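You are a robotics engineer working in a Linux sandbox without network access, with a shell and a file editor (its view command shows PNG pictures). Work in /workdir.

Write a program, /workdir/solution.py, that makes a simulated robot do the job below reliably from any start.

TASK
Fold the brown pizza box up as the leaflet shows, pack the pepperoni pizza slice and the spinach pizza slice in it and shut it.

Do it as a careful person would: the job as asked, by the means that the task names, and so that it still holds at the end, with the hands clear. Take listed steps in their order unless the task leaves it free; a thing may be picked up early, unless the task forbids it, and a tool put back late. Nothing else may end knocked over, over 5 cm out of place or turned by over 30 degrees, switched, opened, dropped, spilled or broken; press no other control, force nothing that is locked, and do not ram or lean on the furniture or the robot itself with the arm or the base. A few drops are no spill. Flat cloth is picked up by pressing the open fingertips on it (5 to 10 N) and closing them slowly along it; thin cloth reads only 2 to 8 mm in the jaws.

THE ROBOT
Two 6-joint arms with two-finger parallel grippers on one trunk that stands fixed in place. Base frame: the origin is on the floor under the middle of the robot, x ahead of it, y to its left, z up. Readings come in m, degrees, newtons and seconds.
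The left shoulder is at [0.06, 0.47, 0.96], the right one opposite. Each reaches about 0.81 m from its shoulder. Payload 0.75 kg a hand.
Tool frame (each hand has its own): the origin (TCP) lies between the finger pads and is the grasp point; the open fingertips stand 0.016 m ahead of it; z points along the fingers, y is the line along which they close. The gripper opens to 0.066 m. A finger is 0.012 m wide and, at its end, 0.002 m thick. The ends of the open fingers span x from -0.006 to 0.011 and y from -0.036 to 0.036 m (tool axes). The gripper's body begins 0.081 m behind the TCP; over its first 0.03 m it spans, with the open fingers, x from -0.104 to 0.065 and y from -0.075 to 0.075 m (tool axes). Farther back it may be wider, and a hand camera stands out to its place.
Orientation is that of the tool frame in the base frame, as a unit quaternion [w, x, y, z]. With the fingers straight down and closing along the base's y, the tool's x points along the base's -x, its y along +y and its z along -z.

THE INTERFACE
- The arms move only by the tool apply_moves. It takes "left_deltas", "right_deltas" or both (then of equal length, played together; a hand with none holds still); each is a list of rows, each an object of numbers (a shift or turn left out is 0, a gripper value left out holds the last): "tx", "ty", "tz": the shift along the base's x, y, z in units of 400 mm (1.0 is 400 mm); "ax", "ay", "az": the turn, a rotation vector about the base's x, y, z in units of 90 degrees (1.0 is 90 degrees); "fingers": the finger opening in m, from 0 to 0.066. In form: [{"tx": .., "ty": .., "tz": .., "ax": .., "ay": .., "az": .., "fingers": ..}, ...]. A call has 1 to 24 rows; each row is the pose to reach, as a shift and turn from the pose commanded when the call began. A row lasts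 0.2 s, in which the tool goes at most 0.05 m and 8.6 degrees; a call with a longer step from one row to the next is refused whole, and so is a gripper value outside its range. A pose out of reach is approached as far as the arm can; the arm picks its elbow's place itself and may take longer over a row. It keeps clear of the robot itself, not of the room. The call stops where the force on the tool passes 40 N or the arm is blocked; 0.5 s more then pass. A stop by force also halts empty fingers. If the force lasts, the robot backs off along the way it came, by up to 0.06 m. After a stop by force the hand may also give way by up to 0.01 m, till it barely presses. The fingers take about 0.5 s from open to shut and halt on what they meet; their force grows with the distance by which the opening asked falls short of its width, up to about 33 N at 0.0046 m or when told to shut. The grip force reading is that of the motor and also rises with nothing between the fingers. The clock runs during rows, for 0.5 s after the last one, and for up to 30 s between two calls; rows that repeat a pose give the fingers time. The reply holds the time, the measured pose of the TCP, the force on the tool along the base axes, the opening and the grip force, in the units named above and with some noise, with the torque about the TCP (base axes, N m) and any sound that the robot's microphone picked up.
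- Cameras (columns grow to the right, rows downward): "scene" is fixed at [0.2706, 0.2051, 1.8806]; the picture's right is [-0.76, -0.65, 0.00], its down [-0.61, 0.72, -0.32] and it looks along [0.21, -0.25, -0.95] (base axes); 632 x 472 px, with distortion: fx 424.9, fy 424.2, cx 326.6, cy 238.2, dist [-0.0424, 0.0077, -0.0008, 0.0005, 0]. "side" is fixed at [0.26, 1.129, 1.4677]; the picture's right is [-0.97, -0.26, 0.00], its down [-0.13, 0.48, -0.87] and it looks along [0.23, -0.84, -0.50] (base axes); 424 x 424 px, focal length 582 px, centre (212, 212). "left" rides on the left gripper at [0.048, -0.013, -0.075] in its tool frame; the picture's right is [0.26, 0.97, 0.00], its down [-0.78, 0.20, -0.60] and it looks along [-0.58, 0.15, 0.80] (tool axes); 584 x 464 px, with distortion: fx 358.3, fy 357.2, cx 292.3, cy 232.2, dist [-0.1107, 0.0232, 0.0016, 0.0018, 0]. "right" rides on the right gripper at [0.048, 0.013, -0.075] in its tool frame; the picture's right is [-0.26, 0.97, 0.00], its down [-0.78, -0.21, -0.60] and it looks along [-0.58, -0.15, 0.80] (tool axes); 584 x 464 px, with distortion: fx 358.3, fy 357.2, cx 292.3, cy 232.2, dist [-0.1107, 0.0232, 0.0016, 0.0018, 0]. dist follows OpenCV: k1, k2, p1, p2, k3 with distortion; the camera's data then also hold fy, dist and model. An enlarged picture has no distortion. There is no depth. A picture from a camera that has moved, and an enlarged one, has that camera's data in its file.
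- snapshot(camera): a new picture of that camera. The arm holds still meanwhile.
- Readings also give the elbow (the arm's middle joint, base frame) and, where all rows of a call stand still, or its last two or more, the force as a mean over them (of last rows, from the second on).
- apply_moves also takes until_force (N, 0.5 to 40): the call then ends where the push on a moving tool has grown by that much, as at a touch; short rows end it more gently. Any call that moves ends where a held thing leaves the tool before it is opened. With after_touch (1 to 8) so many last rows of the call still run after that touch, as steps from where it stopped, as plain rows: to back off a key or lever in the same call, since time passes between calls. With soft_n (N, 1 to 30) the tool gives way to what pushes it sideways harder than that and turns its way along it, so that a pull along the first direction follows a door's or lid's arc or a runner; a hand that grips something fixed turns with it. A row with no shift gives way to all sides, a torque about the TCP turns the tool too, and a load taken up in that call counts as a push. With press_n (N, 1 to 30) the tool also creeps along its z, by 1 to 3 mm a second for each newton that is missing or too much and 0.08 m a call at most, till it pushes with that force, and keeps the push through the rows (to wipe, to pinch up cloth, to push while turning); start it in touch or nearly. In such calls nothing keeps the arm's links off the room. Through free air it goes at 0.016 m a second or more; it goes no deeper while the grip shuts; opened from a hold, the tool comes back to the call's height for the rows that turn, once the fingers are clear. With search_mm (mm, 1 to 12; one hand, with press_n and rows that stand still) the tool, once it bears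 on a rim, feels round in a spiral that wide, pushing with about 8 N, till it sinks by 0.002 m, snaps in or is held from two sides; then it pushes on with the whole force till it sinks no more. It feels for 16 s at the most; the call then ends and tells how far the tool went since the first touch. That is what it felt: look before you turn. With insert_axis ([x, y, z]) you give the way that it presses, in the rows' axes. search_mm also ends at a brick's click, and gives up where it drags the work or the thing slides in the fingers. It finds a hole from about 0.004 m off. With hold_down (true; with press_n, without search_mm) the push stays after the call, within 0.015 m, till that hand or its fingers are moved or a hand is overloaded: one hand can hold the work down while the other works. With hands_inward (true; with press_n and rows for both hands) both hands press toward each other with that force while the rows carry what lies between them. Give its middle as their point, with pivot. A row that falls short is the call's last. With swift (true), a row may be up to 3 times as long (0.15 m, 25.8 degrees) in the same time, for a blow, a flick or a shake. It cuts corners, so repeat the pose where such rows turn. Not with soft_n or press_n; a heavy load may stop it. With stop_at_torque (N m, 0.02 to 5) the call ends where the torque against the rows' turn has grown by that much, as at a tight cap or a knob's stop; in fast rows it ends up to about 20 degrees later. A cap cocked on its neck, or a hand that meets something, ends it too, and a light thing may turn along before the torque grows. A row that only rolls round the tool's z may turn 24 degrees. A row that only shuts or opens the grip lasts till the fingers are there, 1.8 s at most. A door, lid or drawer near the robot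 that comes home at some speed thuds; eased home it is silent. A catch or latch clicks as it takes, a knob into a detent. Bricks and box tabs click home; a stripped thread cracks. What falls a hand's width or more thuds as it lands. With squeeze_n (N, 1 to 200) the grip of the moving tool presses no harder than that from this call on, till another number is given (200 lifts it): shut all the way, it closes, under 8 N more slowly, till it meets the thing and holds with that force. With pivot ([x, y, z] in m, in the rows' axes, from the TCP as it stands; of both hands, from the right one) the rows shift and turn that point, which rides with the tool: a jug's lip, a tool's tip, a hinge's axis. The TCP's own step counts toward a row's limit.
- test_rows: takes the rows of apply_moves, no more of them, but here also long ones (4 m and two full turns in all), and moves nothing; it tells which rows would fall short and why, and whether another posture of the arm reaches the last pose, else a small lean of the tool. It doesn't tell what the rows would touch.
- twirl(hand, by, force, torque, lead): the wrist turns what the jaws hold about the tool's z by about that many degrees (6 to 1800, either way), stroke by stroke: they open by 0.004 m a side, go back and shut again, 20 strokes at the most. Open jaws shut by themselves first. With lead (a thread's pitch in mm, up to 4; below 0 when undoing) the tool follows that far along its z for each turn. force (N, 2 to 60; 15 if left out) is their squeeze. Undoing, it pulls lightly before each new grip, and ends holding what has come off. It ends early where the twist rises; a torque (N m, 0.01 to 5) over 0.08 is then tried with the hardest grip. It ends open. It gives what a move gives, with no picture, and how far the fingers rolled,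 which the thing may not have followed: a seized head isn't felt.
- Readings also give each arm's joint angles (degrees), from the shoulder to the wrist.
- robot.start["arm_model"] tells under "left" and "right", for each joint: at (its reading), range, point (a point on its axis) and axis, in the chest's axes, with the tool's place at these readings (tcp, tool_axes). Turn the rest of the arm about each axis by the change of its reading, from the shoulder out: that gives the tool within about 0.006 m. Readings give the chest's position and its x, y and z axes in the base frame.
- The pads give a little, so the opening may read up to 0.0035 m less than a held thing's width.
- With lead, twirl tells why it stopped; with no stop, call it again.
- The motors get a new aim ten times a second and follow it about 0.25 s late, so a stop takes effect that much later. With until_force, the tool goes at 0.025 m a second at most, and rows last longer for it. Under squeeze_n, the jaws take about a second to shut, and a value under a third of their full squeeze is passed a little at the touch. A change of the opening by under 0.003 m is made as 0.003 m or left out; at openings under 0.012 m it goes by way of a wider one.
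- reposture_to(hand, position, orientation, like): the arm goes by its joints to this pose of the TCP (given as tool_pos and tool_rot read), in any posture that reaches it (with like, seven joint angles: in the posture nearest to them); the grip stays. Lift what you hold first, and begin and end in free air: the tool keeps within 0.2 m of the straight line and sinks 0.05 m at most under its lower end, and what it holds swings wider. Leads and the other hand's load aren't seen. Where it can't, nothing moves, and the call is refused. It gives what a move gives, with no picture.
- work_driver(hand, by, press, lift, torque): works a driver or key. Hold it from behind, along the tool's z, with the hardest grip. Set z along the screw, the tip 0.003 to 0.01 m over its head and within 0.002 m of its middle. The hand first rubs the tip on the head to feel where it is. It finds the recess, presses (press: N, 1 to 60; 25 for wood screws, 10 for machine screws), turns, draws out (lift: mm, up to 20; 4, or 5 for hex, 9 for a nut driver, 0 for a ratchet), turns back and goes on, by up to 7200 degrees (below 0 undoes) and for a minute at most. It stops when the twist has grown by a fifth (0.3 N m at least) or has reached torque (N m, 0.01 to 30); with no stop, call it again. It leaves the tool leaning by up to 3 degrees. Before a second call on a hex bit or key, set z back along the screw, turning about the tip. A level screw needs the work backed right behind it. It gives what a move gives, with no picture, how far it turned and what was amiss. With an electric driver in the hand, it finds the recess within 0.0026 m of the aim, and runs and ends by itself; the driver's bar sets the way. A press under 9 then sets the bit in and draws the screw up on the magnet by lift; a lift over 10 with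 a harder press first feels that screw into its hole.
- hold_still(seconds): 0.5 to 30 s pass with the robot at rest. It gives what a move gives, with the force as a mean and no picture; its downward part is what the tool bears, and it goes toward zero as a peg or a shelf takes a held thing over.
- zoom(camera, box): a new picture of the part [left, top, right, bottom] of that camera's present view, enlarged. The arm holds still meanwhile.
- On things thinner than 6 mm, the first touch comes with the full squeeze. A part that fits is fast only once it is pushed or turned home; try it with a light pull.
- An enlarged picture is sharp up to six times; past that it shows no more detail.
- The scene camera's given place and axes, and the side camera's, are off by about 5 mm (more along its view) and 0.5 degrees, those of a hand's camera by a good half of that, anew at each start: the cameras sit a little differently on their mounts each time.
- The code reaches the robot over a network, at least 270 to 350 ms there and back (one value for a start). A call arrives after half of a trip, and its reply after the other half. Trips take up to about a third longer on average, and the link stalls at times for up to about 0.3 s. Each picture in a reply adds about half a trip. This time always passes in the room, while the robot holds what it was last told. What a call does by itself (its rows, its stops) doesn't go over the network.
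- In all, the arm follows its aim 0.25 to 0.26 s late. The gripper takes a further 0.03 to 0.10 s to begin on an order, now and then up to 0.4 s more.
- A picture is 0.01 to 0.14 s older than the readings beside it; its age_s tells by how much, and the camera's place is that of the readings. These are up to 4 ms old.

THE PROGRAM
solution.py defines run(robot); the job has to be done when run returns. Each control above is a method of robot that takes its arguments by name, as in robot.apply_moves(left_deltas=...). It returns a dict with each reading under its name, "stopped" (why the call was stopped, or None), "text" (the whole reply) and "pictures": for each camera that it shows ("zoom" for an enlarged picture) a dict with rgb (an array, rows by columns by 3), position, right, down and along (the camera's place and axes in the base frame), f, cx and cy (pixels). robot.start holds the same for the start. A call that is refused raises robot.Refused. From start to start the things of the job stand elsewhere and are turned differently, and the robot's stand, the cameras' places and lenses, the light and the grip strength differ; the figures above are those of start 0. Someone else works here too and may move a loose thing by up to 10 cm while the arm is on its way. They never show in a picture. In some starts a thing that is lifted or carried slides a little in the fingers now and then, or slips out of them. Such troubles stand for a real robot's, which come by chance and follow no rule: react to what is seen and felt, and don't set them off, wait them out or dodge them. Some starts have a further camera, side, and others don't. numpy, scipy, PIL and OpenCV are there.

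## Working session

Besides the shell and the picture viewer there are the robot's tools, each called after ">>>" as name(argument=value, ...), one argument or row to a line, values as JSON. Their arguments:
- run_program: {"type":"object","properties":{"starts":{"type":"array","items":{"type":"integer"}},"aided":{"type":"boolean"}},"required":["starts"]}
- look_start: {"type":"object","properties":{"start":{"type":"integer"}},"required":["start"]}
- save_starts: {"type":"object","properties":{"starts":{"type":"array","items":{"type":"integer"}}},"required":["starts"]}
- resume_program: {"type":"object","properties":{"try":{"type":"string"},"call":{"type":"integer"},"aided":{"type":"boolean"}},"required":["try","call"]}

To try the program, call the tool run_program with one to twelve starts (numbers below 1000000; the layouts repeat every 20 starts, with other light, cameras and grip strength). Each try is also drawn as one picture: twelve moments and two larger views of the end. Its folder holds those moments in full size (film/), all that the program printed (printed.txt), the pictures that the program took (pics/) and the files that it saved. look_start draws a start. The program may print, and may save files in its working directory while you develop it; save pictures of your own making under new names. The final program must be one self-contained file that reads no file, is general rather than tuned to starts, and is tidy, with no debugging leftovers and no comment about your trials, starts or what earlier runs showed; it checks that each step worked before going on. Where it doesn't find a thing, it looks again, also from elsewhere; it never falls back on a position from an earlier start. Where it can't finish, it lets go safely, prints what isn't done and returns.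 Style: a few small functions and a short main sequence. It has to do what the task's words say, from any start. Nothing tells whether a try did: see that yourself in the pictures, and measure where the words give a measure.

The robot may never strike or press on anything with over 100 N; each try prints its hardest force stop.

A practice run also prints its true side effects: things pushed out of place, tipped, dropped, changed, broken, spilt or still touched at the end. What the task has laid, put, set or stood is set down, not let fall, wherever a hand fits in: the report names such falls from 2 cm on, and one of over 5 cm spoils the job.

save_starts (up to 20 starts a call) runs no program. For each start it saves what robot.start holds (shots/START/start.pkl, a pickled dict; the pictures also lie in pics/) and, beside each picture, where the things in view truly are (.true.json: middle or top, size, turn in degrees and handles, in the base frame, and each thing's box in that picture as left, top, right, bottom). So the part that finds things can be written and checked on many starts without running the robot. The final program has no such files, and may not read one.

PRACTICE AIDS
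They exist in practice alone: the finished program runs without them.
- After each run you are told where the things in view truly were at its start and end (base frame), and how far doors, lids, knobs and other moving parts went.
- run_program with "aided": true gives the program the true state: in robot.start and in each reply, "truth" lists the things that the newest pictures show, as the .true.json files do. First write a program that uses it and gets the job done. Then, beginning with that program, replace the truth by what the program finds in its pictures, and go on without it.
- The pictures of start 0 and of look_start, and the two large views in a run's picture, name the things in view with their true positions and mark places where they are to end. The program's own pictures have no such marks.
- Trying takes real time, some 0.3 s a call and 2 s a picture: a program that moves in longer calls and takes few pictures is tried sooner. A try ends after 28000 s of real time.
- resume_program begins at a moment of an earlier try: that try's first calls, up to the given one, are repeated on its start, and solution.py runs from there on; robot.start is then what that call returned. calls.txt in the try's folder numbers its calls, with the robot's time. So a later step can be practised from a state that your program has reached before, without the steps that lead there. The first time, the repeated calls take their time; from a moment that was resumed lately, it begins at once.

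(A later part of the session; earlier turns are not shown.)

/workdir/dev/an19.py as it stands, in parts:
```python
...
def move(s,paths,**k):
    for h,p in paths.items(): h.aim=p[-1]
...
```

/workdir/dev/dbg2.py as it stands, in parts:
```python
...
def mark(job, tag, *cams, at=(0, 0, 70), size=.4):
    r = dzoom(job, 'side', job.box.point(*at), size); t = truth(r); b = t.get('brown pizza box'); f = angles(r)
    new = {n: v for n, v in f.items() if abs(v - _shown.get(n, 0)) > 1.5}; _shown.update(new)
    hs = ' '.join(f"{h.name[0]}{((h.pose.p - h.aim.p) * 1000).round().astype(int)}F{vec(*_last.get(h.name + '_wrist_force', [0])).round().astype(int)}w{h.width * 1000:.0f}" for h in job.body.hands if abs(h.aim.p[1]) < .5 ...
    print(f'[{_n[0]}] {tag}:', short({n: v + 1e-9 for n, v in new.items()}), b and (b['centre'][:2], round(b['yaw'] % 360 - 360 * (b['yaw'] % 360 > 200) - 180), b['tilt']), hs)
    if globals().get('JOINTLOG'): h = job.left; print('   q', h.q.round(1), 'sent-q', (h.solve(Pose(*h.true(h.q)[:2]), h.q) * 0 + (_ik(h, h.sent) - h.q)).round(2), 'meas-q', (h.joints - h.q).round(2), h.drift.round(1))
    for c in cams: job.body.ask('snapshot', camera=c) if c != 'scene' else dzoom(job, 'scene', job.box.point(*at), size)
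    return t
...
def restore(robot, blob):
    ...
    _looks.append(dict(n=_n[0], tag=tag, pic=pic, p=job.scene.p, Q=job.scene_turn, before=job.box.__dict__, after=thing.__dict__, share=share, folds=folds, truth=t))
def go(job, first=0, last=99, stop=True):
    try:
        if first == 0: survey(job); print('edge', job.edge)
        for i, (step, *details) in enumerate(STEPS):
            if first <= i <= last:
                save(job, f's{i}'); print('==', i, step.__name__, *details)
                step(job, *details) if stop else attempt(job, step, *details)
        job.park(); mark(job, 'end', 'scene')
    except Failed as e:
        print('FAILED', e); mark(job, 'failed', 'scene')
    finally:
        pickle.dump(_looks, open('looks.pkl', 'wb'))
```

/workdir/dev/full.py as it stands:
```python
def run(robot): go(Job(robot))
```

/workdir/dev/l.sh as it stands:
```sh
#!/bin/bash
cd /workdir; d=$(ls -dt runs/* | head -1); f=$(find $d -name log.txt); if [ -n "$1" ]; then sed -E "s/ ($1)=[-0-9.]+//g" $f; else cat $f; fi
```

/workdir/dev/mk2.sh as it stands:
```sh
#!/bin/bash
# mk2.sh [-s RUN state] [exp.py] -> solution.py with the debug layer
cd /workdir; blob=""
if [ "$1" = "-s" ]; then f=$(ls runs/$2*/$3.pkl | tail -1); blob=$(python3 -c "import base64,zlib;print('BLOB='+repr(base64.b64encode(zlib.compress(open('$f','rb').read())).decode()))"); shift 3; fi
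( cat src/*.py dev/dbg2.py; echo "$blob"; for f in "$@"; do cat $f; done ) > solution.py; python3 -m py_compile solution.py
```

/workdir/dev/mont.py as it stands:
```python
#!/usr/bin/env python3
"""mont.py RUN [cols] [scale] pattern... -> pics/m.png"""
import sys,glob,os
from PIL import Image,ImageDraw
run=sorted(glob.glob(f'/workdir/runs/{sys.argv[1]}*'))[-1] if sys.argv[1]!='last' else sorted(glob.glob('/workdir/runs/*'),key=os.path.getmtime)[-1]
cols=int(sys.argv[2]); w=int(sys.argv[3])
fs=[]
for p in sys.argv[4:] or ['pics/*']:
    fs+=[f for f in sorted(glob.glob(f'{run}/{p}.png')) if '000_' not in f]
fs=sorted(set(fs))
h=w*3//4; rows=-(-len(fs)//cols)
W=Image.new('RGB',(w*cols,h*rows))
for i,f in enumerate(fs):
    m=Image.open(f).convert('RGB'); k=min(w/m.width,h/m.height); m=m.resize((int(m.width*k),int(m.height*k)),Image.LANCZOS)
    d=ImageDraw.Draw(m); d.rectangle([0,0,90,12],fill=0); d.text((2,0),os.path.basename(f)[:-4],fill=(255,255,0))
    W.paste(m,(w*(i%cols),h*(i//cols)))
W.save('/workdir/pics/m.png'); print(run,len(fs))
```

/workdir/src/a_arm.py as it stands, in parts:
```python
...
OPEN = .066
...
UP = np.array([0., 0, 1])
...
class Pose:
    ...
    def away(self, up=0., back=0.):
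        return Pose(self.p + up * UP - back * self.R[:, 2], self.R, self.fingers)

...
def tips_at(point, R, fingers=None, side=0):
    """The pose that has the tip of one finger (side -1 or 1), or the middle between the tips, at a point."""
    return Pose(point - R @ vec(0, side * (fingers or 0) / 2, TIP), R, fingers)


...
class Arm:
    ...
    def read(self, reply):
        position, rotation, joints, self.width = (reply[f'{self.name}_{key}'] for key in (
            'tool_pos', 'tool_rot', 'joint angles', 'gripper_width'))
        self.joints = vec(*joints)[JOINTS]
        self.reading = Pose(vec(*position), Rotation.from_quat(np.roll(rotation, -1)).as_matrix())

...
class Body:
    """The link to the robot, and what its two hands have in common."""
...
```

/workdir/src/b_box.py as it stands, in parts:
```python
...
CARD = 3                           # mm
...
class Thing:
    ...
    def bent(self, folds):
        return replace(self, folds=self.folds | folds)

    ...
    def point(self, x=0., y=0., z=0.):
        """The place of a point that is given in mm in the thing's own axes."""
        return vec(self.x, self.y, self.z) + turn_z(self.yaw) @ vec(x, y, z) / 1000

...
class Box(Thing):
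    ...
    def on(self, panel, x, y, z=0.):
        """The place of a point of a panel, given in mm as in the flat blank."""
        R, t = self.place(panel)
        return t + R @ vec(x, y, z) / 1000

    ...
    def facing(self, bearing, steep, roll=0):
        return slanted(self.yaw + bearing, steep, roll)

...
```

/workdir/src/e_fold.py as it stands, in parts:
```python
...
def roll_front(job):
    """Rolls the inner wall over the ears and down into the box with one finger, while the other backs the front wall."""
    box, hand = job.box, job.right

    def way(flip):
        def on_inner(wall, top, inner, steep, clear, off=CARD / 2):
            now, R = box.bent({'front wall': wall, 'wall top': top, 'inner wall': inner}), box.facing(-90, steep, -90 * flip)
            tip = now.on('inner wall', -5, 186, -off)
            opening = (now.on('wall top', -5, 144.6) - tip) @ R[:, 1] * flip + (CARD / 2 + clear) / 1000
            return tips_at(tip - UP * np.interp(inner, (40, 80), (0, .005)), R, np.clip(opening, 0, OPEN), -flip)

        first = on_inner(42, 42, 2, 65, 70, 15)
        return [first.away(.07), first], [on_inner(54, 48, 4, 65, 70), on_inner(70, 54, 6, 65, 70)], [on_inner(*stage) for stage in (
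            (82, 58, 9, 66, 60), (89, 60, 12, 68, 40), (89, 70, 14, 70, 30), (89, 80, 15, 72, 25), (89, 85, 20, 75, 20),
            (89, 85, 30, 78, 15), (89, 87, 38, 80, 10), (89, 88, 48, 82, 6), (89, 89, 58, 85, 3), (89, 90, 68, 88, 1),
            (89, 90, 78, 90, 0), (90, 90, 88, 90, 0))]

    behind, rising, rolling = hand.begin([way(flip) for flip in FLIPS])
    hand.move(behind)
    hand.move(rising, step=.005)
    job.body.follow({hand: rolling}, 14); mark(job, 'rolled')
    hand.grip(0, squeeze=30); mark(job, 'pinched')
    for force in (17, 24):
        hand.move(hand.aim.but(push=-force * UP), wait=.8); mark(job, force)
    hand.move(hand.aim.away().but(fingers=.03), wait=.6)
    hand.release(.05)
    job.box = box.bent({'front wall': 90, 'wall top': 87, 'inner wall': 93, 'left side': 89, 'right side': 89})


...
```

>>> run_program(
  starts=[12],
  aided=true,
)

```text
start 12: the program ran to its end; ended at 667 s after 348 calls; force stops 0; side effects: none; picture: runs/063_start12/film.png
truly, at the start (base frame, m): brown pizza box middle [0.466, 0.235, 0.741], turned -179.0 degrees; pepperoni pizza slice middle [0.537, -0.281, 0.763], turned -80.0 degrees; brown pizza box inside top [0.466, 0.233, 0.743], turned -179.0 degrees; spinach pizza slice middle [0.672, -0.264, 0.763], turned -87.0 degrees; brown pizza box right back ear middle [0.354, 0.111, 0.741], turned to 0.0 degrees (shut 90.0, open 0.0); brown pizza box right side middle [0.35, 0.232, 0.741], turned to 0.0 degrees (shut 90.0, open 0.0); brown pizza box back wall middle [0.469, 0.114, 0.741], turned to -0.0 degrees (shut 90.0, open 0.0); brown pizza box right lid wing middle [0.366, -0.008, 0.741], turned to 0.0 degrees (shut 90.0, open 0.0); brown pizza box lid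 middle [0.472, -0.002, 0.741], turned to 0.0 degrees (shut 90.0, open 0.0); brown pizza box right front ear middle [0.347, 0.354, 0.741], turned to -0.0 degrees (shut 90.0, open 0.0); brown pizza box left back ear middle [0.584, 0.117, 0.741], turned to 0.0 degrees (shut 90.0, open 0.0); brown pizza box front wall middle [0.463, 0.355, 0.741], turned to -0.0 degrees (shut 90.0, open 0.0); brown pizza box left side middle [0.582, 0.237, 0.741], turned to 0.0 degrees (shut 90.0, open 0.0); brown pizza box wall top middle [0.462, 0.383, 0.741], turned to -0.0 degrees (shut 90.0, open 0.0); brown pizza box left lid wing middle [0.578, -0.002, 0.741], turned to 0.0 degrees (shut 90.0, open 0.0); brown pizza box lid flap middle [0.475, -0.113, 0.741], turned to 0.0 degrees (shut 90.0, open 0.0)
truly, at the end (base frame, m): brown pizza box middle [0.396, 0.089, 0.742], turned -10.0 degrees; pepperoni pizza slice middle [0.537, -0.281, 0.763], turned -80.0 degrees; brown pizza box inside top [0.396, 0.091, 0.743], turned -10.0 degrees; spinach pizza slice middle [0.672, -0.264, 0.763], turned -87.0 degrees; brown pizza box inner wall middle [0.377, -0.023, 0.749], turned to 24.3 degrees (shut 90.0, open 0.0); brown pizza box front wall middle [0.376, -0.029, 0.746], turned to 11.8 degrees (shut 90.0, open 0.0); brown pizza box wall top middle [0.372, -0.049, 0.752], turned to 154.5 degrees (shut 90.0, open 0.0); brown pizza box right front ear middle [0.448, -0.011, 0.771], turned to 95.8 degrees (shut 90.0, open 0.0); brown pizza box left front ear middle [0.313, 0.01, 0.772], turned to 92.0 degrees (shut 90.0, open 0.0); brown pizza box right side middle [0.491, 0.073, 0.765], turned to 77.2 degrees (shut 90.0, open 0.0); brown pizza box left side middle [0.3, 0.106, 0.765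], turned to 76.7 degrees (shut 90.0, open 0.0); brown pizza box right back ear middle [0.482, 0.171, 0.771], turned to 86.0 degrees (shut 90.0, open 0.0); brown pizza box left back ear middle [0.342, 0.193, 0.771], turned to 89.6 degrees (shut 90.0, open 0.0); brown pizza box back wall middle [0.416, 0.208, 0.742], turned to -0.0 degrees (shut 90.0, open 0.0); brown pizza box lid middle [0.436, 0.322, 0.741], turned to 0.0 degrees (shut 90.0, open 0.0); serving board middle [0.604, -0.273, 0.746], turned -83.0 degrees
truly, parts that move: brown pizza box right back ear turns from 90 (shut) to 0 (open) degrees: 0 at the start, -14.5 to 158.8 on the way, 86 at the end; brown pizza box right side turns from 90 (shut) to 0 (open) degrees: 0 at the start, 0 to 142.9 on the way, 77.2 at the end; brown pizza box back wall turns from 90 (shut) to 0 (open) degrees: -0 at the start, -1.4 to 0.6 on the way, -0 at the end; brown pizza box right lid wing turns from 90 (shut) to 0 (open) degrees: 0 at the start, 0 to 0.4 on the way, 0.3 at the end; brown pizza box lid turns from 90 (shut) to 0 (open) degrees: 0 at the start, -1.2 to 0.1 on the way, 0 at the end; brown pizza box right front ear turns from 90 (shut) to 0 (open) degrees: -0 at the start, -14.2 to 158.6 on the way, 95.8 at the end; brown pizza box left back ear turns from 90 (shut) to 0 (open) degrees: 0 at the start, -17 to 154.5 on the way, 89.6 at the end; brown pizza box front wall turns from 90 (shut) to 0 (open) degrees: -0 at the start, -1 to 78.5 on the way, 11.8 at the end
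```

```bash
cd /workdir; dev/l.sh
```

```text
[4]   look (0.468,0.222,1) 0.79 d=[  1.8 -12.8] 0.0 
[6]   look (0.468,0.222,1) 0.98 d=[  1.8 -12.7] 0.1 
[42]   confirm (0.468,0.222,1) 0.98 d=[  1.8 -12.7] 0.0 
[43] left [ 0.7  0.1 -0.3 -0.6 -0.9 -0.9  0.1 -9.8  0.8 -0.2  0.5 -0.4  2.4 -0.1  0.1  0.1 -0. ] [0.94 0.87 0.97 0.97 0.96 0.96 0.94 0.95 0.94 0.94]:  ([0.466, 0.235], 1, 0) 
[44]   look (0.468,0.222,1) 0.97 d=[  1.8 -12.7] 0.1 
[82]   confirm (0.468,0.222,1) 0.98 d=[  1.8 -12.7] 0.1 
[83] right [ 0.2  0.3  0.4 -2.4  0.3  0.7 -1.7 -5.5  2.5 -0.1 -0.3  3.  -0.2  3.  -0.   0.3  0. ] [0.94 0.91 0.96 0.92 0.91 0.94 0.98 0.97 0.96 0.94]:  ([0.466, 0.235], 1, 0) 
edge 0.35100000000000015
SAVED s0 at call 83
== 0 fold_side right
[84]   look (0.469,0.230,1) 0.98 d=[ 2.6 -5.1] 0.1 
[87]   confirm (0.469,0.230,1) 0.97 d=[ 2.6 -5.2] 0.0 
[91]   look (0.452,0.237,2) 0.97 d=[ 2.7 -4.4] -0.8 
[95]   confirm (0.452,0.237,2) 0.97 d=[ 2.7 -4.4] -0.8 
[99]   look (0.443,0.239,3) 0.98 d=[ 3.3 -5. ] -0.4 
[103]   confirm (0.443,0.239,3) 0.96 d=[ 3.3 -5. ] -0.4 
[107] scooped: rs=39 ([0.446, 0.244], 3, 0) l[0 0 2]F[ 2 -4 -5]w3
[115] bent: rbe=-14 rfe=-14 rs=143 ([0.441, 0.241], 3, 0) l[1 1 3]F[-6  3  8]w2
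[119]   look (0.446,0.234,2) 0.94 d=[ 2.8 -4.7] -0.6 right side=83/80
SAVED s1 at call 119
== 1 fold_side left
[120]   look (0.446,0.234,2) 0.93 d=[ 2.9 -4.6] -0.6 
[124]   confirm (0.446,0.234,2) 0.96 d=[ 2.8 -4.6] -0.7 
[131]   look (0.441,0.191,-181) 0.97 d=[ 2.6 -6.2] -0.2 
[135]   confirm (0.441,0.191,-181) 0.94 d=[ 2.7 -6.2] -0.2 
[139] scooped: ls=41 rbe=-5 rfe=-5 rs=83 ([0.441, 0.197], -181, 0) l[ 0 -1  2]F[ 2 -4 -4]w2
[147] bent: lbe=-17 lfe=-17 ls=142 ([0.438, 0.197], -181, 0) l[1 0 3]F[-8  4  9]w2
[151]   look (0.444,0.190,-181) 0.90 d=[ 2.9 -6. ] -0.1 left side=82/80
SAVED s2 at call 151
== 2 fold_ear left front
[152]   look (0.444,0.190,-181) 0.89 d=[ 2.8 -6.1] -0.1 
[156]   confirm (0.444,0.190,-181) 0.90 d=[ 2.9 -6.1] -0.1 
[162]   look (0.393,0.219,-180) 0.95 d=[ 4.1 -6. ] -0.2 
[165]   confirm (0.393,0.219,-180) 0.95 d=[ 4.1 -6. ] -0.2 
[170]   confirm (0.395,0.219,-180) 0.97 d=[ 5.6 -5.7] 0.2 
[176] bent: lbe=-5 lfe=155 ls=83 ([0.382, 0.223], -178, 0) l[-1 -4  2]F[  6 -10  -5]w4 r[0 4 1]F[4 2 9]w0
SAVED s3 at call 180
== 3 fold_ear left back
[181]   look (0.390,0.219,-179) 0.95 d=[ 3.6 -5.2] -0.4 
[185]   confirm (0.390,0.219,-179) 0.94 d=[ 3.5 -5.4] -0.4 
[190]   confirm (0.391,0.219,-179) 0.94 d=[ 5.4 -5.8] -0.0 
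[196] bent: lbe=155 lfe=89 ([0.387, 0.226], -179, 0) l[4 4 1]F[ 7 -2 -5]w4 r[2 1 1]F[-6 -7 12]w0
SAVED s4 at call 200
== 4 fold_ear right front
[201]   look (0.391,0.220,-179) 0.91 d=[ 5.  -6.4] 0.0 
[205]   confirm (0.391,0.220,-179) 0.91 d=[ 4.9 -6.3] -0.0 
[210]   confirm (0.390,0.221,-179) 0.84 d=[ 3.1 -5.4] -0.1 
[216] bent: lbe=90 rfe=159 rs=87 ([0.398, 0.226], -182, 0) l[-1 -3  0]F[-9  5  2]w2 r[1 3 1]F[-3 -2 10]w0
SAVED s5 at call 220
== 5 fold_ear right back
[221]   look (0.396,0.221,-181) 0.89 d=[ 3.4 -6.1] -0.7 
[225]   confirm (0.396,0.221,-181) 0.87 d=[ 3.4 -6.1] -0.7 
[230]   confirm (0.396,0.221,-181) 0.85 d=[ 3.1 -5.8] -0.6 
[236] bent: rbe=159 rfe=88 rs=83 ([0.395, 0.227], -181, 0) l[-1  2  1]F[-11   6   6]w4 r[2 2 1]F[-2 -2 10]w0
SAVED s6 at call 240
== 6 fold_front
[241]   look (0.397,0.221,-181) 0.85 d=[ 3.  -5.6] -0.9 
[247]   confirm (0.397,0.221,-181) 0.91 d=[ 3.1 -5.7] -0.9 
[253]   look (0.404,0.083,-187) 0.94 d=[ 2.5 -4.8] -0.9 
[257]   confirm (0.403,0.083,-187) 0.91 d=[ 2.4 -4.7] -0.9 
[264] risen: fw=79 iw=5 rbe=90 wt=6 ([0.402, 0.088], -186, 0) l[ 0  0 -1]F[ 0  0 16]w45 r[ 3 -2  0]F[ -9 -14   2]w13
STOP 271 stopped in row 1 (right hand): the held thing left the tool; the commanded pose is now the measured one
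[280] creased: fw=14 iw=8 wt=76 ([0.402, 0.088], -186, 0) l[ 0  1 -1]F[ 0 -1  6]w45 r[ 2 -2  0]F[ -7 -12   5]w13
[319] rolled: iw=4 lfe=96 ls=79 rfe=96 rs=80 wt=156 ([0.401, 0.1], -189, 0) l[ 3  7 -1]F[0 2 9]w45 r[0 3 7]F[6 7 7]w14
[321] pinched: lfe=94 rfe=94 ([0.401, 0.1], -189, 0) l[ 3  7 -1]F[1 1 9]w45 r[0 3 9]F[5 6 8]w11
[323] 17: iw=26 lfe=91 wt=154 ([0.397, 0.092], -189, 0) l[-1  2 -1]F[1 0 7]w45 r[-6  1 -4]F[-3 -1 10]w0
[325] 24:  ([0.397, 0.092], -189, 0) l[-1  2 -1]F[0 0 7]w45 r[-6  1 -4]F[ 8 14 18]w0
[332]   look (0.399,0.084,-190) 0.78 d=[ 3.1 -5.6] 0.1 
[336]   confirm (0.400,0.084,-190) 0.79 d=[ 3.6 -5.7] 0.2 
[339] pressed: fw=3 lfe=89 ls=77 rbe=86 rs=77 ([0.396, 0.089], -190, 0) r[-12 -18 -44]F[-3 -6  5]w50
SAVED s7 at call 340
== 7 raise_back
[341]   look (0.400,0.084,-190) 0.77 d=[ 3.8 -4.7] 0.2 
[344]   confirm (0.400,0.084,-190) 0.80 d=[ 3.7 -4.8] 0.2 
FAILED the right hand missed the card
[347] failed: fw=12 lfe=92 ([0.396, 0.089], -190, 0) r[ 0 -2 -4]F[-4 -7  2]w0
```

```bash
cd /workdir; cat runs/041*/log.txt | cut -c1-170 | sed -E 's/ (lbe|rbe|lfe|rfe)=[-0-9.]+//g' | head -50; cat dev/e22.py | cut -c1-240; python3 dev/mont.py last 4 400 'pics/2[6-9]*zoom' 'pics/3[0-9]*zoom'
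```

```text
posture right 0 0.72
[147] 0 0.013 r p[ 0.3812 -0.0463  0.799 ] err[ 1.6 -2.2 -1.8] r[-0.2  0.1 -0.1] F[-7.2 -9.7  0.6] w0.013
[148]  fw=81.4 iw=4.7 llw=0.9 ls=82.1 rs=73.5 wt=5.6 ([0.4, 0.054, 0.741], 174.0, 0)
[149] 0 0.013 r p[ 0.3743 -0.0927  0.7707] err[-0.2  0.4  0.5] r[-0.1 -0.1  0.2] F[0.2 1.1 3.6] w0.0128
[150]  fw=34.5 iw=1.4 llw=0.9 ls=82.1 rs=73.5 wt=1.4 ([0.4, 0.054, 0.741], 174.0, 0)
[153] [-0.5 -3.7 -1.1] 0.013 r p[ 0.3732 -0.0915  0.7698] err[-1.3  1.6  0.3] r[ 0.2  0.1 -0.4] F[3.2 5.9 5.4] w0.0145
[154]  fw=28.6 iw=8.6 llw=0.9 ls=82.1 rs=73.5 wt=10.1 ([0.4, 0.053, 0.741], 174.0, 0)
[157] [ 2.6 -3.8 -2.6] 0.013 r p[ 0.3716 -0.0884  0.7701] err[-3.2  1.5 -1.6] r[-0.   0.1  0.1] F[-3.7  3.1  4.8] w0.0141
[158]  fw=23.7 iw=13.0 llw=0.9 ls=82.1 rs=73.5 wt=31.7 ([0.401, 0.053, 0.741], 174.0, 0)
[159] [ 3.4 -3.4 -3. ] 0.013 r p[ 0.373  -0.0849  0.7726] err[-2.3  0.5 -0.1] r[ 0.   0.3 -0.2] F[-10.   -4.1   5.4] w0.0141
[160]  fw=23.4 iw=12.0 llw=0.9 ls=82.1 rs=73.5 wt=51.9 ([0.401, 0.053, 0.741], 175.0, 0)
STOP 161 stopped in row 1 (right hand): the held thing left the tool; the commanded pose is now the measured one
[164] [-0.6 -0.9 -9.4] 0.013 r p[ 0.3844 -0.0859  0.7746] err[ 8.6 -5.1  2.7] r[ 0.2 -0.7 -0.1] F[-1.1 -3.3  7.5] w0.013
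[165]  fw=25.2 iw=10.1 llw=0.9 ls=82.1 rs=73.5 wt=64.3 ([0.405, 0.053, 0.741], 177.0, 0)
[166] 0 0.013 r p[ 0.3842 -0.0863  0.7738] err[ 8.4 -5.5  1.9] r[ 0.2 -0.7 -0.2] F[1.7 0.2 6.2] w0.0128
[167]  fw=23.9 iw=10.1 llw=0.9 ls=82.1 rs=73.5 wt=65.7 ([0.405, 0.053, 0.741], 177.0, 0)
[171] 0 0.020 r p[ 0.3809 -0.0561  0.8576] err[3.  4.3 8.7] r[ 1.  -0.7  0.1] F[ 1.4  3.1 -5.8] w0.0199
[172]  fw=44.2 iw=1.5 llw=0.8 ls=82.1 rs=73.5 wt=36.4 ([0.404, 0.053, 0.741], 177.0, 0)
SAVED s7 at call 172
[177] [ 0.2  0.7 -0.8] 0.066 r p[ 0.3953 -0.0548  0.8148] err[ 1.4 -1.1  1. ] r[ 0.1 -0.3  0.1] F[-7.6 -8.2  3.4] w0.0657
[178]  fw=91.0 iw=3.9 llw=0.8 ls=81.8 rs=74.8 wt=47.8 ([0.404, 0.053, 0.741], 177.0, 0)
[181] [-0.6  2.4 -1.5] 0.066 r p[ 0.3979 -0.0449  0.8087] err[ 3.  -1.   0.5] r[ 0.1 -0.2 -0. ] F[-2.3 -7.   4.8] w0.0657
[182]  fw=91.5 iw=11.0 llw=0.8 ls=82.5 rs=78.6 wt=56.2 ([0.405, 0.054, 0.741], 177.0, 0)
[185] [-1.5  2.5 -3. ] 0.066 r p[ 0.3969 -0.0404  0.8023] err[1.7 1.  0.8] r[ 0.5  0.1 -0.5] F[ 3.  -0.9  8.7] w0.0659
[186]  fw=91.4 iw=20.6 llw=0.8 ls=83.6 rs=81.7 wt=59.6 ([0.405, 0.054, 0.741], 177.0, 0)
[188] [-1.8  2.3 -4.5] 0.066 r p[ 0.3965 -0.0394  0.7968] err[1.2 1.  1.8] r[ 0.1  0.  -0.3] F[-0.8 -4.3  9. ] w0.0659
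[189]  fw=91.2 iw=30.0 llw=0.8 ls=84.5 rs=84.7 wt=61.2 ([0.405, 0.054, 0.741], 177.0, 0)
[191] [-2.3  0.3 -3.8] 0.059 r p[ 0.3939 -0.0356  0.7897] err[-1.7  1.9 -1.5] r[-0.1 -0.  -0.4] F[3.5 1.6 6.5] w0.0594
[192]  fw=89.7 iw=36.4 llw=0.8 ls=87.3 rs=87.3 wt=74.4 ([0.405, 0.054, 0.741], 177.0, 0)
[195] [-0.7 -1.1 -1.9] 0.052 r p[ 0.3918 -0.0327  0.7872] err[-4.   2.6 -0.6] r[-0.2  0.2  0.4] F[ 2.3  5.1 -2.9] w0.0525
[196]  fw=88.2 iw=32.4 llw=0.8 ls=88.1 rs=88.1 wt=81.0 ([0.405, 0.054, 0.741], 177.0, 0)
[199] [ 1.1 -1.7 -1.3] 0.044 r p[ 0.3936 -0.0316  0.7829] err[-2.4  2.1 -1. ] r[ 0.  -0.1  0.4] F[-3.1 -0.4  1. ] w0.0447
[200]  fw=86.9 iw=32.4 llw=0.8 ls=89.0 rs=89.0 wt=89.5 ([0.405, 0.054, 0.741], 177.0, 0)
STOP 201 stopped in row 2 (right hand): the held thing left the tool; the commanded pose is now the measured one
[203] [ 0.5 -2.1 -2.6] 0.036 r p[ 0.3981 -0.0327  0.7794] err[2.1 0.6 0.5] r[ 0.4 -0.8  0. ] F[5.4 7.7 2.3] w0.0349
[204]  fw=88.0 iw=36.3 llw=0.8 ls=90.0 rs=90.0 wt=96.5 ([0.406, 0.054, 0.741], 178.0, 0)
[207] [  2.1   1.2 -10.5] 0.029 r p[ 0.3986 -0.0339  0.7781] err[2.6 0.2 3.7] r[ 0.6 -0.5  0. ] F[-4.9 -5.5  8.8] w0.0298
[208]  fw=88.3 iw=43.4 llw=0.8 ls=90.0 rs=90.0 wt=97.4 ([0.406, 0.055, 0.741], 178.0, 0)
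STOP 209 stopped in row 2 (right hand): the held thing left the tool; the commanded pose is now the measured one
[210] [  1.2   0.5 -10.1] 0.023 r p[ 0.3982 -0.0357  0.7711] err[2.4 0.1 0.6] r[ 0.3 -0.6  0. ] F[-5.9 -5.9  5.3] w0.0233
[211]  fw=88.7 iw=60.2 llw=0.8 ls=90.0 rs=90.0 wt=97.0 ([0.406, 0.055, 0.741], 178.0, 0)
[214] [ -0.5  -1.7 -12.4] 0.018 r p[ 0.3973 -0.0359  0.7709] err[1.8 2.2 3.3] r[ 0.7 -0.5  0.3] F[-1.9  1.1  8.2] w0.021
[215]  fw=88.7 iw=63.9 llw=0.8 ls=89.9 rs=89.9 wt=95.6 ([0.406, 0.055, 0.741], 178.0, 0)
[218] [ -0.5  -2.2 -13.8] 0.011 r p[ 0.3958 -0.0376  0.7708] err[0.5 3.  4.7] r[ 0.7 -0.5  0.2] F[ 0.8  4.  14.1] w0.0189
[219]  fw=88.6 iw=74.5 llw=0.8 ls=89.7 rs=89.7 wt=88.3 ([0.405, 0.054, 0.741], 177.0, 0)
[221] 0 0.000 r p[ 0.3955 -0.0381  0.7708] err[0.2 2.5 4.7] r[ 0.5 -0.4  0.2] F[ 6.6 10.3 15.4] w0.0185
[222]  fw=88.6 iw=77.8 llw=0.8 ls=89.6 rs=89.6 wt=86.1 ([0.404, 0.053, 0.741], 177.0, 0)
SAVED s8 at call 222
[223] 10 0.000 r p[ 0.3954 -0.0383  0.7709] err[0.1 2.3 4.8] r[ 0.5 -0.4  0.2] F[-3.3 -3.8 11.8] w0.0181
[224]  fw=88.6 iw=79.3 llw=0.8 ls=89.5 rs=89.6 wt=85.1 ([0.404, 0.053, 0.741], 177.0, 0)
def strip_path(box, flip, X):
    def slant(el): return box.hold('front wall', el, (X, 0), (0, -1), flip)[1]
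    def beside(a, el, depth, gap, X=X):
        return at(box.hold('front wall', a, (X, 197), (0, -1), flip)[0] + depth * slant(el)[:, 2] - flip * gap * slant(el)[:, 1], slant(el), .066, -flip)
    def corner(a, top, gap=.013, Y=139):
        R, t = box.set(folds={'front wall': a}).place('front wall')
        return at(t + R @ A([10, Y, 1.5]) / 1000, slant(a + top + 10 - top / 20), gap, flip)
    approach = [beside(0, e, depth, .009) for e, depth in ((75, -.07), (75, -.02), (72, .004), (65, .015), (58, .023))]
    lifting = [beside(a, 55, depth, gap) for a, depth, gap in ((0, .03, .008), (0, .03, .002), (10, .034, .002), (20, .04, .002), (32, .044, .002))]
    rising = [beside(45, 60, .046, .002, 30), beside(60, 72, .05, .002, 10), corner(78, 0, .02), corner(89, 0)]
    creasing = [corner(a, top) for a, top in ((55, 0), (28, 10), (22, 30), (20, 50), (18, 72), (16, 92))]
    return approach, lifting, rising, creasing, [corner(30, 70), corner(46, 48)]

def fold_strip(b, box, X=55):
    paths = [strip_path(box, flip, X) for flip in (1, -1)]
    approach, lifting, rising, creasing, back = paths[begin(b, 'right', *(sum(p, []) for p in paths))]
    def tag(push=0): show(b, f'{np.round(push, 1)} {b.right.fingers:.3f}', ['right']); peek(b, box.point(0, 110, 40), .25)
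    b.move(right=approach[1]); b.move(right=approach[2:] + lifting[:1], step=.012)
    b.move(right=lifting + rising, degrees=5, step=.008, hold=15); tag()
    b.move(right=creasing[:2], degrees=5, step=.01); tag()
    b.follow('right', creasing[2:], 10, tag); b.move(right=(None,), hold=12); tag(); b.snap('right')
    b.move(right=[p[:3] + (0 * UP,) for p in back], degrees=5); release(b, 'right', .02); tag()

def roll_over(b, box, X=-5):
    def path(flip):
        def face(a, top, inner, el, clear, off=1.5, Y=186):
            now = box.set(folds={'front wall': a, 'wall top': top, 'inner wall': inner})
            R, t = now.place('inner wall'); tip = t + R @ A([X, Y, -off]) / 1000
            R, t = now.place('wall top'); out = np.cross(Rz(box.yaw)[:, 0], lean(box, -90, el)[:, 2])
            gap = (t + R @ A([X, 144.6, 0]) / 1000 - tip) @ out * 1000 + 1.5
            return prong(box, tip - UP * np.interp(inner, (40, 80), (0, .005)), el, np.clip(gap + clear, 0, 66), flip, -1)
        first = face(42, 42, 2, 65, 70, 15)
        return [lifted(first, .07), first], [face(*r) for r in ((54, 48, 4, 65, 70), (70, 54, 6, 65, 70), (82, 58, 9, 66, 60), (89, 60, 12, 68, 40), (89, 70, 14, 70, 30), (89, 80, 15, 72, 25), (89, 85, 20, 75, 20), (89, 85, 30, 78, 15), (89
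    paths = [path(1), path(-1)]
    rising, rolling = paths[begin(b, 'right', *(p + q for p, q in paths))]
    b.move(right=rising); b.move(right=rolling[:2], step=.005)
    def tag(push=0): show(b, f'{np.round(push, 1)} {b.right.fingers:.3f}', ['right']); peek(b, box.point(0, 90, 40), .25)
    b.follow('right', rolling[2:], 14, tag)
    let_go(b, 'left')
    b.move(right=(None, None, 0.), options=dict(squeeze_n=30), hold=4); tag(); save(b,'s8',box=box.__dict__)
    for F in (10,17,24): b.move(right=(None,None,None,-F*UP),hold=4); tag(F)
    b.move(right=(None, None, .03, np.zeros(3)), hold=3); tag()
    release(b, 'right', .05)
def run(robot):
    b,k=restore(robot,BLOB); box=Box(); box.__dict__=k['box']
    fold_strip(b,box); box=box.set((.400,.052),-186); save(b,'s7',box=box.__dict__)
    roll_over(b,box); park(b,'right'); park(b,'left'); look(b,box); save(b,'s9',box=box.__dict__)
/workdir/runs/063_start12 21
```

View /workdir/pics/m.png

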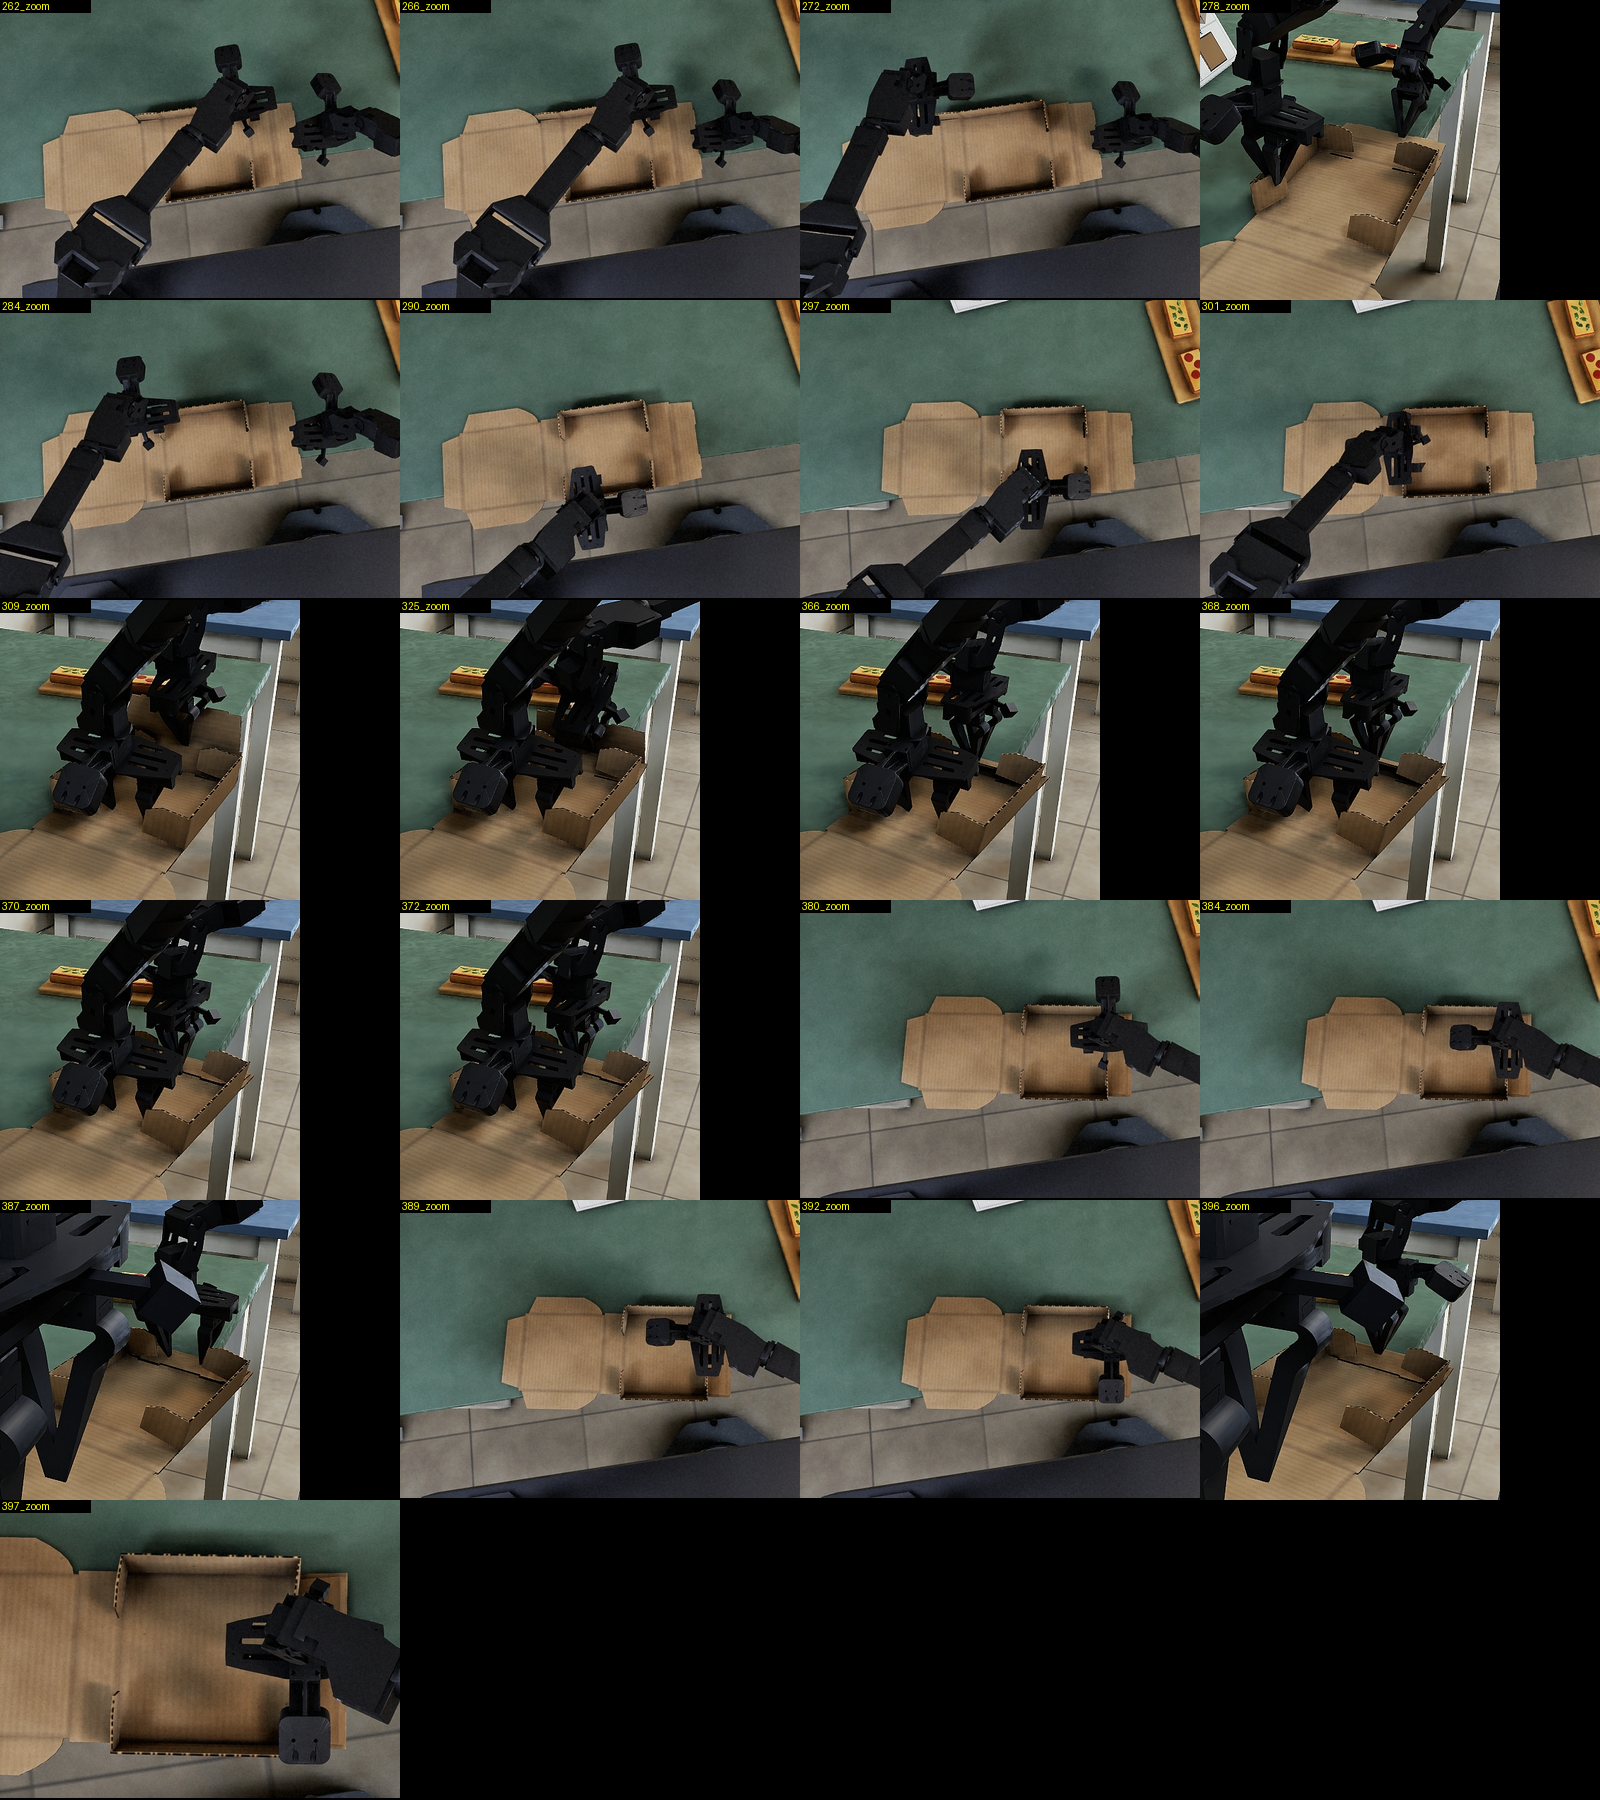

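```bash
cd /workdir; python3 - <<'E'
s=open('/workdir/src/e_fold.py').read()
a=s.index('        def on_inner'); b=s.index('    behind, rising, rolling =')
s=s[:a]+'''        def on_inner(wall, top, inner, steep, clear, Y=186):
            now, R = box.bent({'front wall': wall, 'wall top': top, 'inner wall': inner}), box.facing(-90, steep, -90 * flip)
            tip = now.on('inner wall', -5, Y, -CARD / 2)
            opening = (now.on('wall top', -5, 144.6) - tip) @ R[:, 1] * flip + (CARD / 2 + clear) / 1000
            return tips_at(tip - UP * np.interp(inner, (40, 80), (0, .005)), R, np.clip(opening, 0, OPEN), -flip)

        first = tips_at(box.point(-5, 182, 42), box.facing(-90, 65, -90 * flip), OPEN, -flip)
        return [first.away(.08), first], [on_inner(*stage, 65, 70, Y) for *stage, Y in ((40, 42, 2, 165), (55, 44, 2, 165), (72, 46, 3, 170), (86, 48, 4, 178))], [
            on_inner(*stage) for stage in ((89, 52, 6, 66, 60), (89, 60, 12, 68, 40), (89, 70, 14, 70, 30), (89, 80, 15, 72, 25), (89, 85, 20, 75, 20),
            (89, 85, 30, 78, 15), (89, 87, 38, 80, 10), (89, 88, 48, 82, 6), (89, 89, 58, 85, 3), (89, 90, 68, 88, 1),
            (89, 90, 78, 90, 0), (90, 90, 88, 90, 0))]

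'''+s[b:]
s=s.replace('''    hand.move(behind)
    hand.move(rising, step=.005)
''','''    hand.move(behind); mark(job, 'behind')
    hand.move(rising, step=.005); mark(job, 'risen')
''')
open('/workdir/src/e_fold.py','w').write(s)
E
cat > dev/fm.py <<'E'
_follow = Body.follow; _job = []
def follow(self, paths, force):
    for aims in zip(*paths.values()):
        _follow(self, {h: [a] for h, a in zip(paths, aims)}, force); mark(_job[0], f'   {list(paths)[-1].aim.push.round(1)}', at=(0, 90, 40), size=.3)
Body.follow = follow
E
cat > dev/r.sh <<'E'
#!/bin/bash
# r.sh RUN first last [extra files] : build a resume program from saved state s<first>
cd /workdir; run=$1; a=$2; b=$3; shift 3
echo "def run(robot):
    job=restore(robot,BLOB); globals().get('_job',[]).append(job); go(job,$a,$b,restored=True)" > /tmp/res.py
dev/mk2.sh -s $run s$a "$@" /tmp/res.py; grep -h "SAVED s$a " runs/$run*/log.txt; grep -c . runs/$run*/calls.txt; tail -1 runs/$run*/log.txt | cut -c1-10
E
chmod +x dev/r.sh; sed -i 's/def go(job, first=0, last=99, stop=True):/def go(job, first=0, last=99, stop=True, restored=False):/; s/if first == 0: survey(job)/if not restored: survey(job)/' dev/dbg2.py; dev/r.sh 063 6 99 dev/fm.py; sed -n '238,242p' runs/063*/calls.txt
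```

```text
SAVED s6 at call 240
348
[347] fail
238 481.9 s apply_moves
239 483.3 s apply_moves
240 485.4 s apply_moves
241 485.7 s zoom
242 487.7 s apply_moves
```

>>> resume_program(
  try="063_start12",
  call=240,
  aided=true,
)

```text
start 12: the program crashed; ended at 486 s after 0 calls; force stops 0; side effects: none; picture: runs/064_start12/film.png
truly, at the start (base frame, m): brown pizza box middle [0.466, 0.235, 0.741], turned -179.0 degrees; pepperoni pizza slice middle [0.537, -0.281, 0.763], turned -80.0 degrees; brown pizza box inside top [0.466, 0.233, 0.743], turned -179.0 degrees; spinach pizza slice middle [0.672, -0.264, 0.763], turned -87.0 degrees; brown pizza box right back ear middle [0.354, 0.111, 0.741], turned to 0.0 degrees (shut 90.0, open 0.0); brown pizza box right side middle [0.35, 0.232, 0.741], turned to 0.0 degrees (shut 90.0, open 0.0); brown pizza box back wall middle [0.469, 0.114, 0.741], turned to -0.0 degrees (shut 90.0, open 0.0); brown pizza box right lid wing middle [0.366, -0.008, 0.741], turned to 0.0 degrees (shut 90.0, open 0.0); brown pizza box lid middle [0.472, -0.002, 0.741], turned to 0.0 degrees (shut 90.0, open 0.0); brown pizza box right front ear middle [0.347, 0.354, 0.741], turned to -0.0 degrees (shut 90.0, open 0.0); brown pizza box left back ear middle [0.584, 0.117, 0.741], turned to 0.0 degrees (shut 90.0, open 0.0); brown pizza box front wall middle [0.463, 0.355, 0.741], turned to -0.0 degrees (shut 90.0, open 0.0); brown pizza box left side middle [0.582, 0.237, 0.741], turned to 0.0 degrees (shut 90.0, open 0.0); brown pizza box wall top middle [0.462, 0.383, 0.741], turned to -0.0 degrees (shut 90.0, open 0.0); brown pizza box left lid wing middle [0.578, -0.002, 0.741], turned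 to 0.0 degrees (shut 90.0, open 0.0); brown pizza box lid flap middle [0.475, -0.113, 0.741], turned to 0.0 degrees (shut 90.0, open 0.0)
truly, at the end (base frame, m): brown pizza box middle [0.394, 0.227, 0.742], turned 0.0 degrees; pepperoni pizza slice middle [0.537, -0.281, 0.763], turned -80.0 degrees; brown pizza box inside top [0.394, 0.229, 0.743], turned 0.0 degrees; spinach pizza slice middle [0.672, -0.264, 0.763], turned -87.0 degrees; brown pizza box right back ear middle [0.462, 0.32, 0.768], turned to 90.3 degrees (shut 90.0, open 0.0); brown pizza box inner wall middle [0.392, 0.052, 0.741], turned to 0.1 degrees (shut 90.0, open 0.0); brown pizza box wall top middle [0.392, 0.079, 0.742], turned to -0.1 degrees (shut 90.0, open 0.0); brown pizza box front wall middle [0.393, 0.106, 0.742], turned to -0.0 degrees (shut 90.0, open 0.0); brown pizza box back wall middle [0.395, 0.348, 0.742], turned to -0.0 degrees (shut 90.0, open 0.0); brown pizza box right side middle [0.488, 0.226, 0.766], turned to 83.6 degrees (shut 90.0, open 0.0); brown pizza box left front ear middle [0.328, 0.134, 0.769], turned to 88.9 degrees (shut 90.0, open 0.0); brown pizza box right front ear middle [0.458, 0.132, 0.769], turned to 87.8 degrees (shut 90.0, open 0.0); brown pizza box left back ear middle [0.327, 0.321, 0.768], turned to 90.3 degrees (shut 90.0, open 0.0); brown pizza box right lid wing middle [0.501, 0.466, 0.742], turned to 0.4 degrees (shut 90.0, open 0.0); brown pizza box lid middle [0.396, 0.463, 0.741], turned to 0.0 degrees (shut 90.0, open 0.0); brown pizza box left side middle [0.299, 0.228, 0.766], turned to 83.3 degrees (shut 90.0, open 0.0)
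truly, parts that move: brown pizza box right back ear turns from 90 (shut) to 0 (open) degrees: 0 at the start, -14.5 to 158.8 on the way, 90.3 at the end; brown pizza box right side turns from 90 (shut) to 0 (open) degrees: 0 at the start, 0 to 142.9 on the way, 83.6 at the end; brown pizza box back wall turns from 90 (shut) to 0 (open) degrees: -0 at the start, -1.4 to 0.6 on the way, -0 at the end; brown pizza box right lid wing turns from 90 (shut) to 0 (open) degrees: 0 at the start, 0 to 0.4 on the way, 0.4 at the end; brown pizza box lid turns from 90 (shut) to 0 (open) degrees: 0 at the start, -1.2 to 0.1 on the way, 0 at the end; brown pizza box right front ear turns from 90 (shut) to 0 (open) degrees: -0 at the start, -14.2 to 158.6 on the way, 87.8 at the end; brown pizza box left back ear turns from 90 (shut) to 0 (open) degrees: 0 at the start, -17 to 154.5 on the way, 90.3 at the end; brown pizza box front wall turns from 90 (shut) to 0 (open) degrees: -0 at the start, -1 to 0.3 on the way, -0 at the end
Traceback (most recent call last):
  File "solution.py", line 1250, in run
    job=restore(robot,BLOB); globals().get('_job',[]).append(job); go(job,6,99,restored=True)
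                                                                   ~~^^^^^^^^^^^^^^^^^^^^^^^^
  File "solution.py", line 1237, in go
    step(job, *details) if stop else attempt(job, step, *details)
    ~~~~^^^^^^^^^^^^^^^
  File "solution.py", line 941, in fold_front
    bring(job, .05, .08, -188)
    ~~~~~^^^^^^^^^^^^^^^^^^^^^
  File "solution.py", line 799, in bring
    box = job.look()
  File "solution.py", line 645, in look
    box, share = locate(self.overhead(middle_of(self.box), size), self.box, reach, folds); seen(self, 'look', box, share, folds)
                        ~~~~~~~~~~~~~^^^^^^^^^^^^^^^^^^^^^^^^^^^
  File "solution.py", line 634, in overhead
    whole = vec(*self.scene.robot.shape[::-1])
                 ^^^^^^^^^^^^^^^^
AttributeError: 'View' object has no attribute 'robot'
```

```bash
cd /workdir; dev/l.sh
```

```text
SAVED s6 at call 0
== 6 fold_front
```

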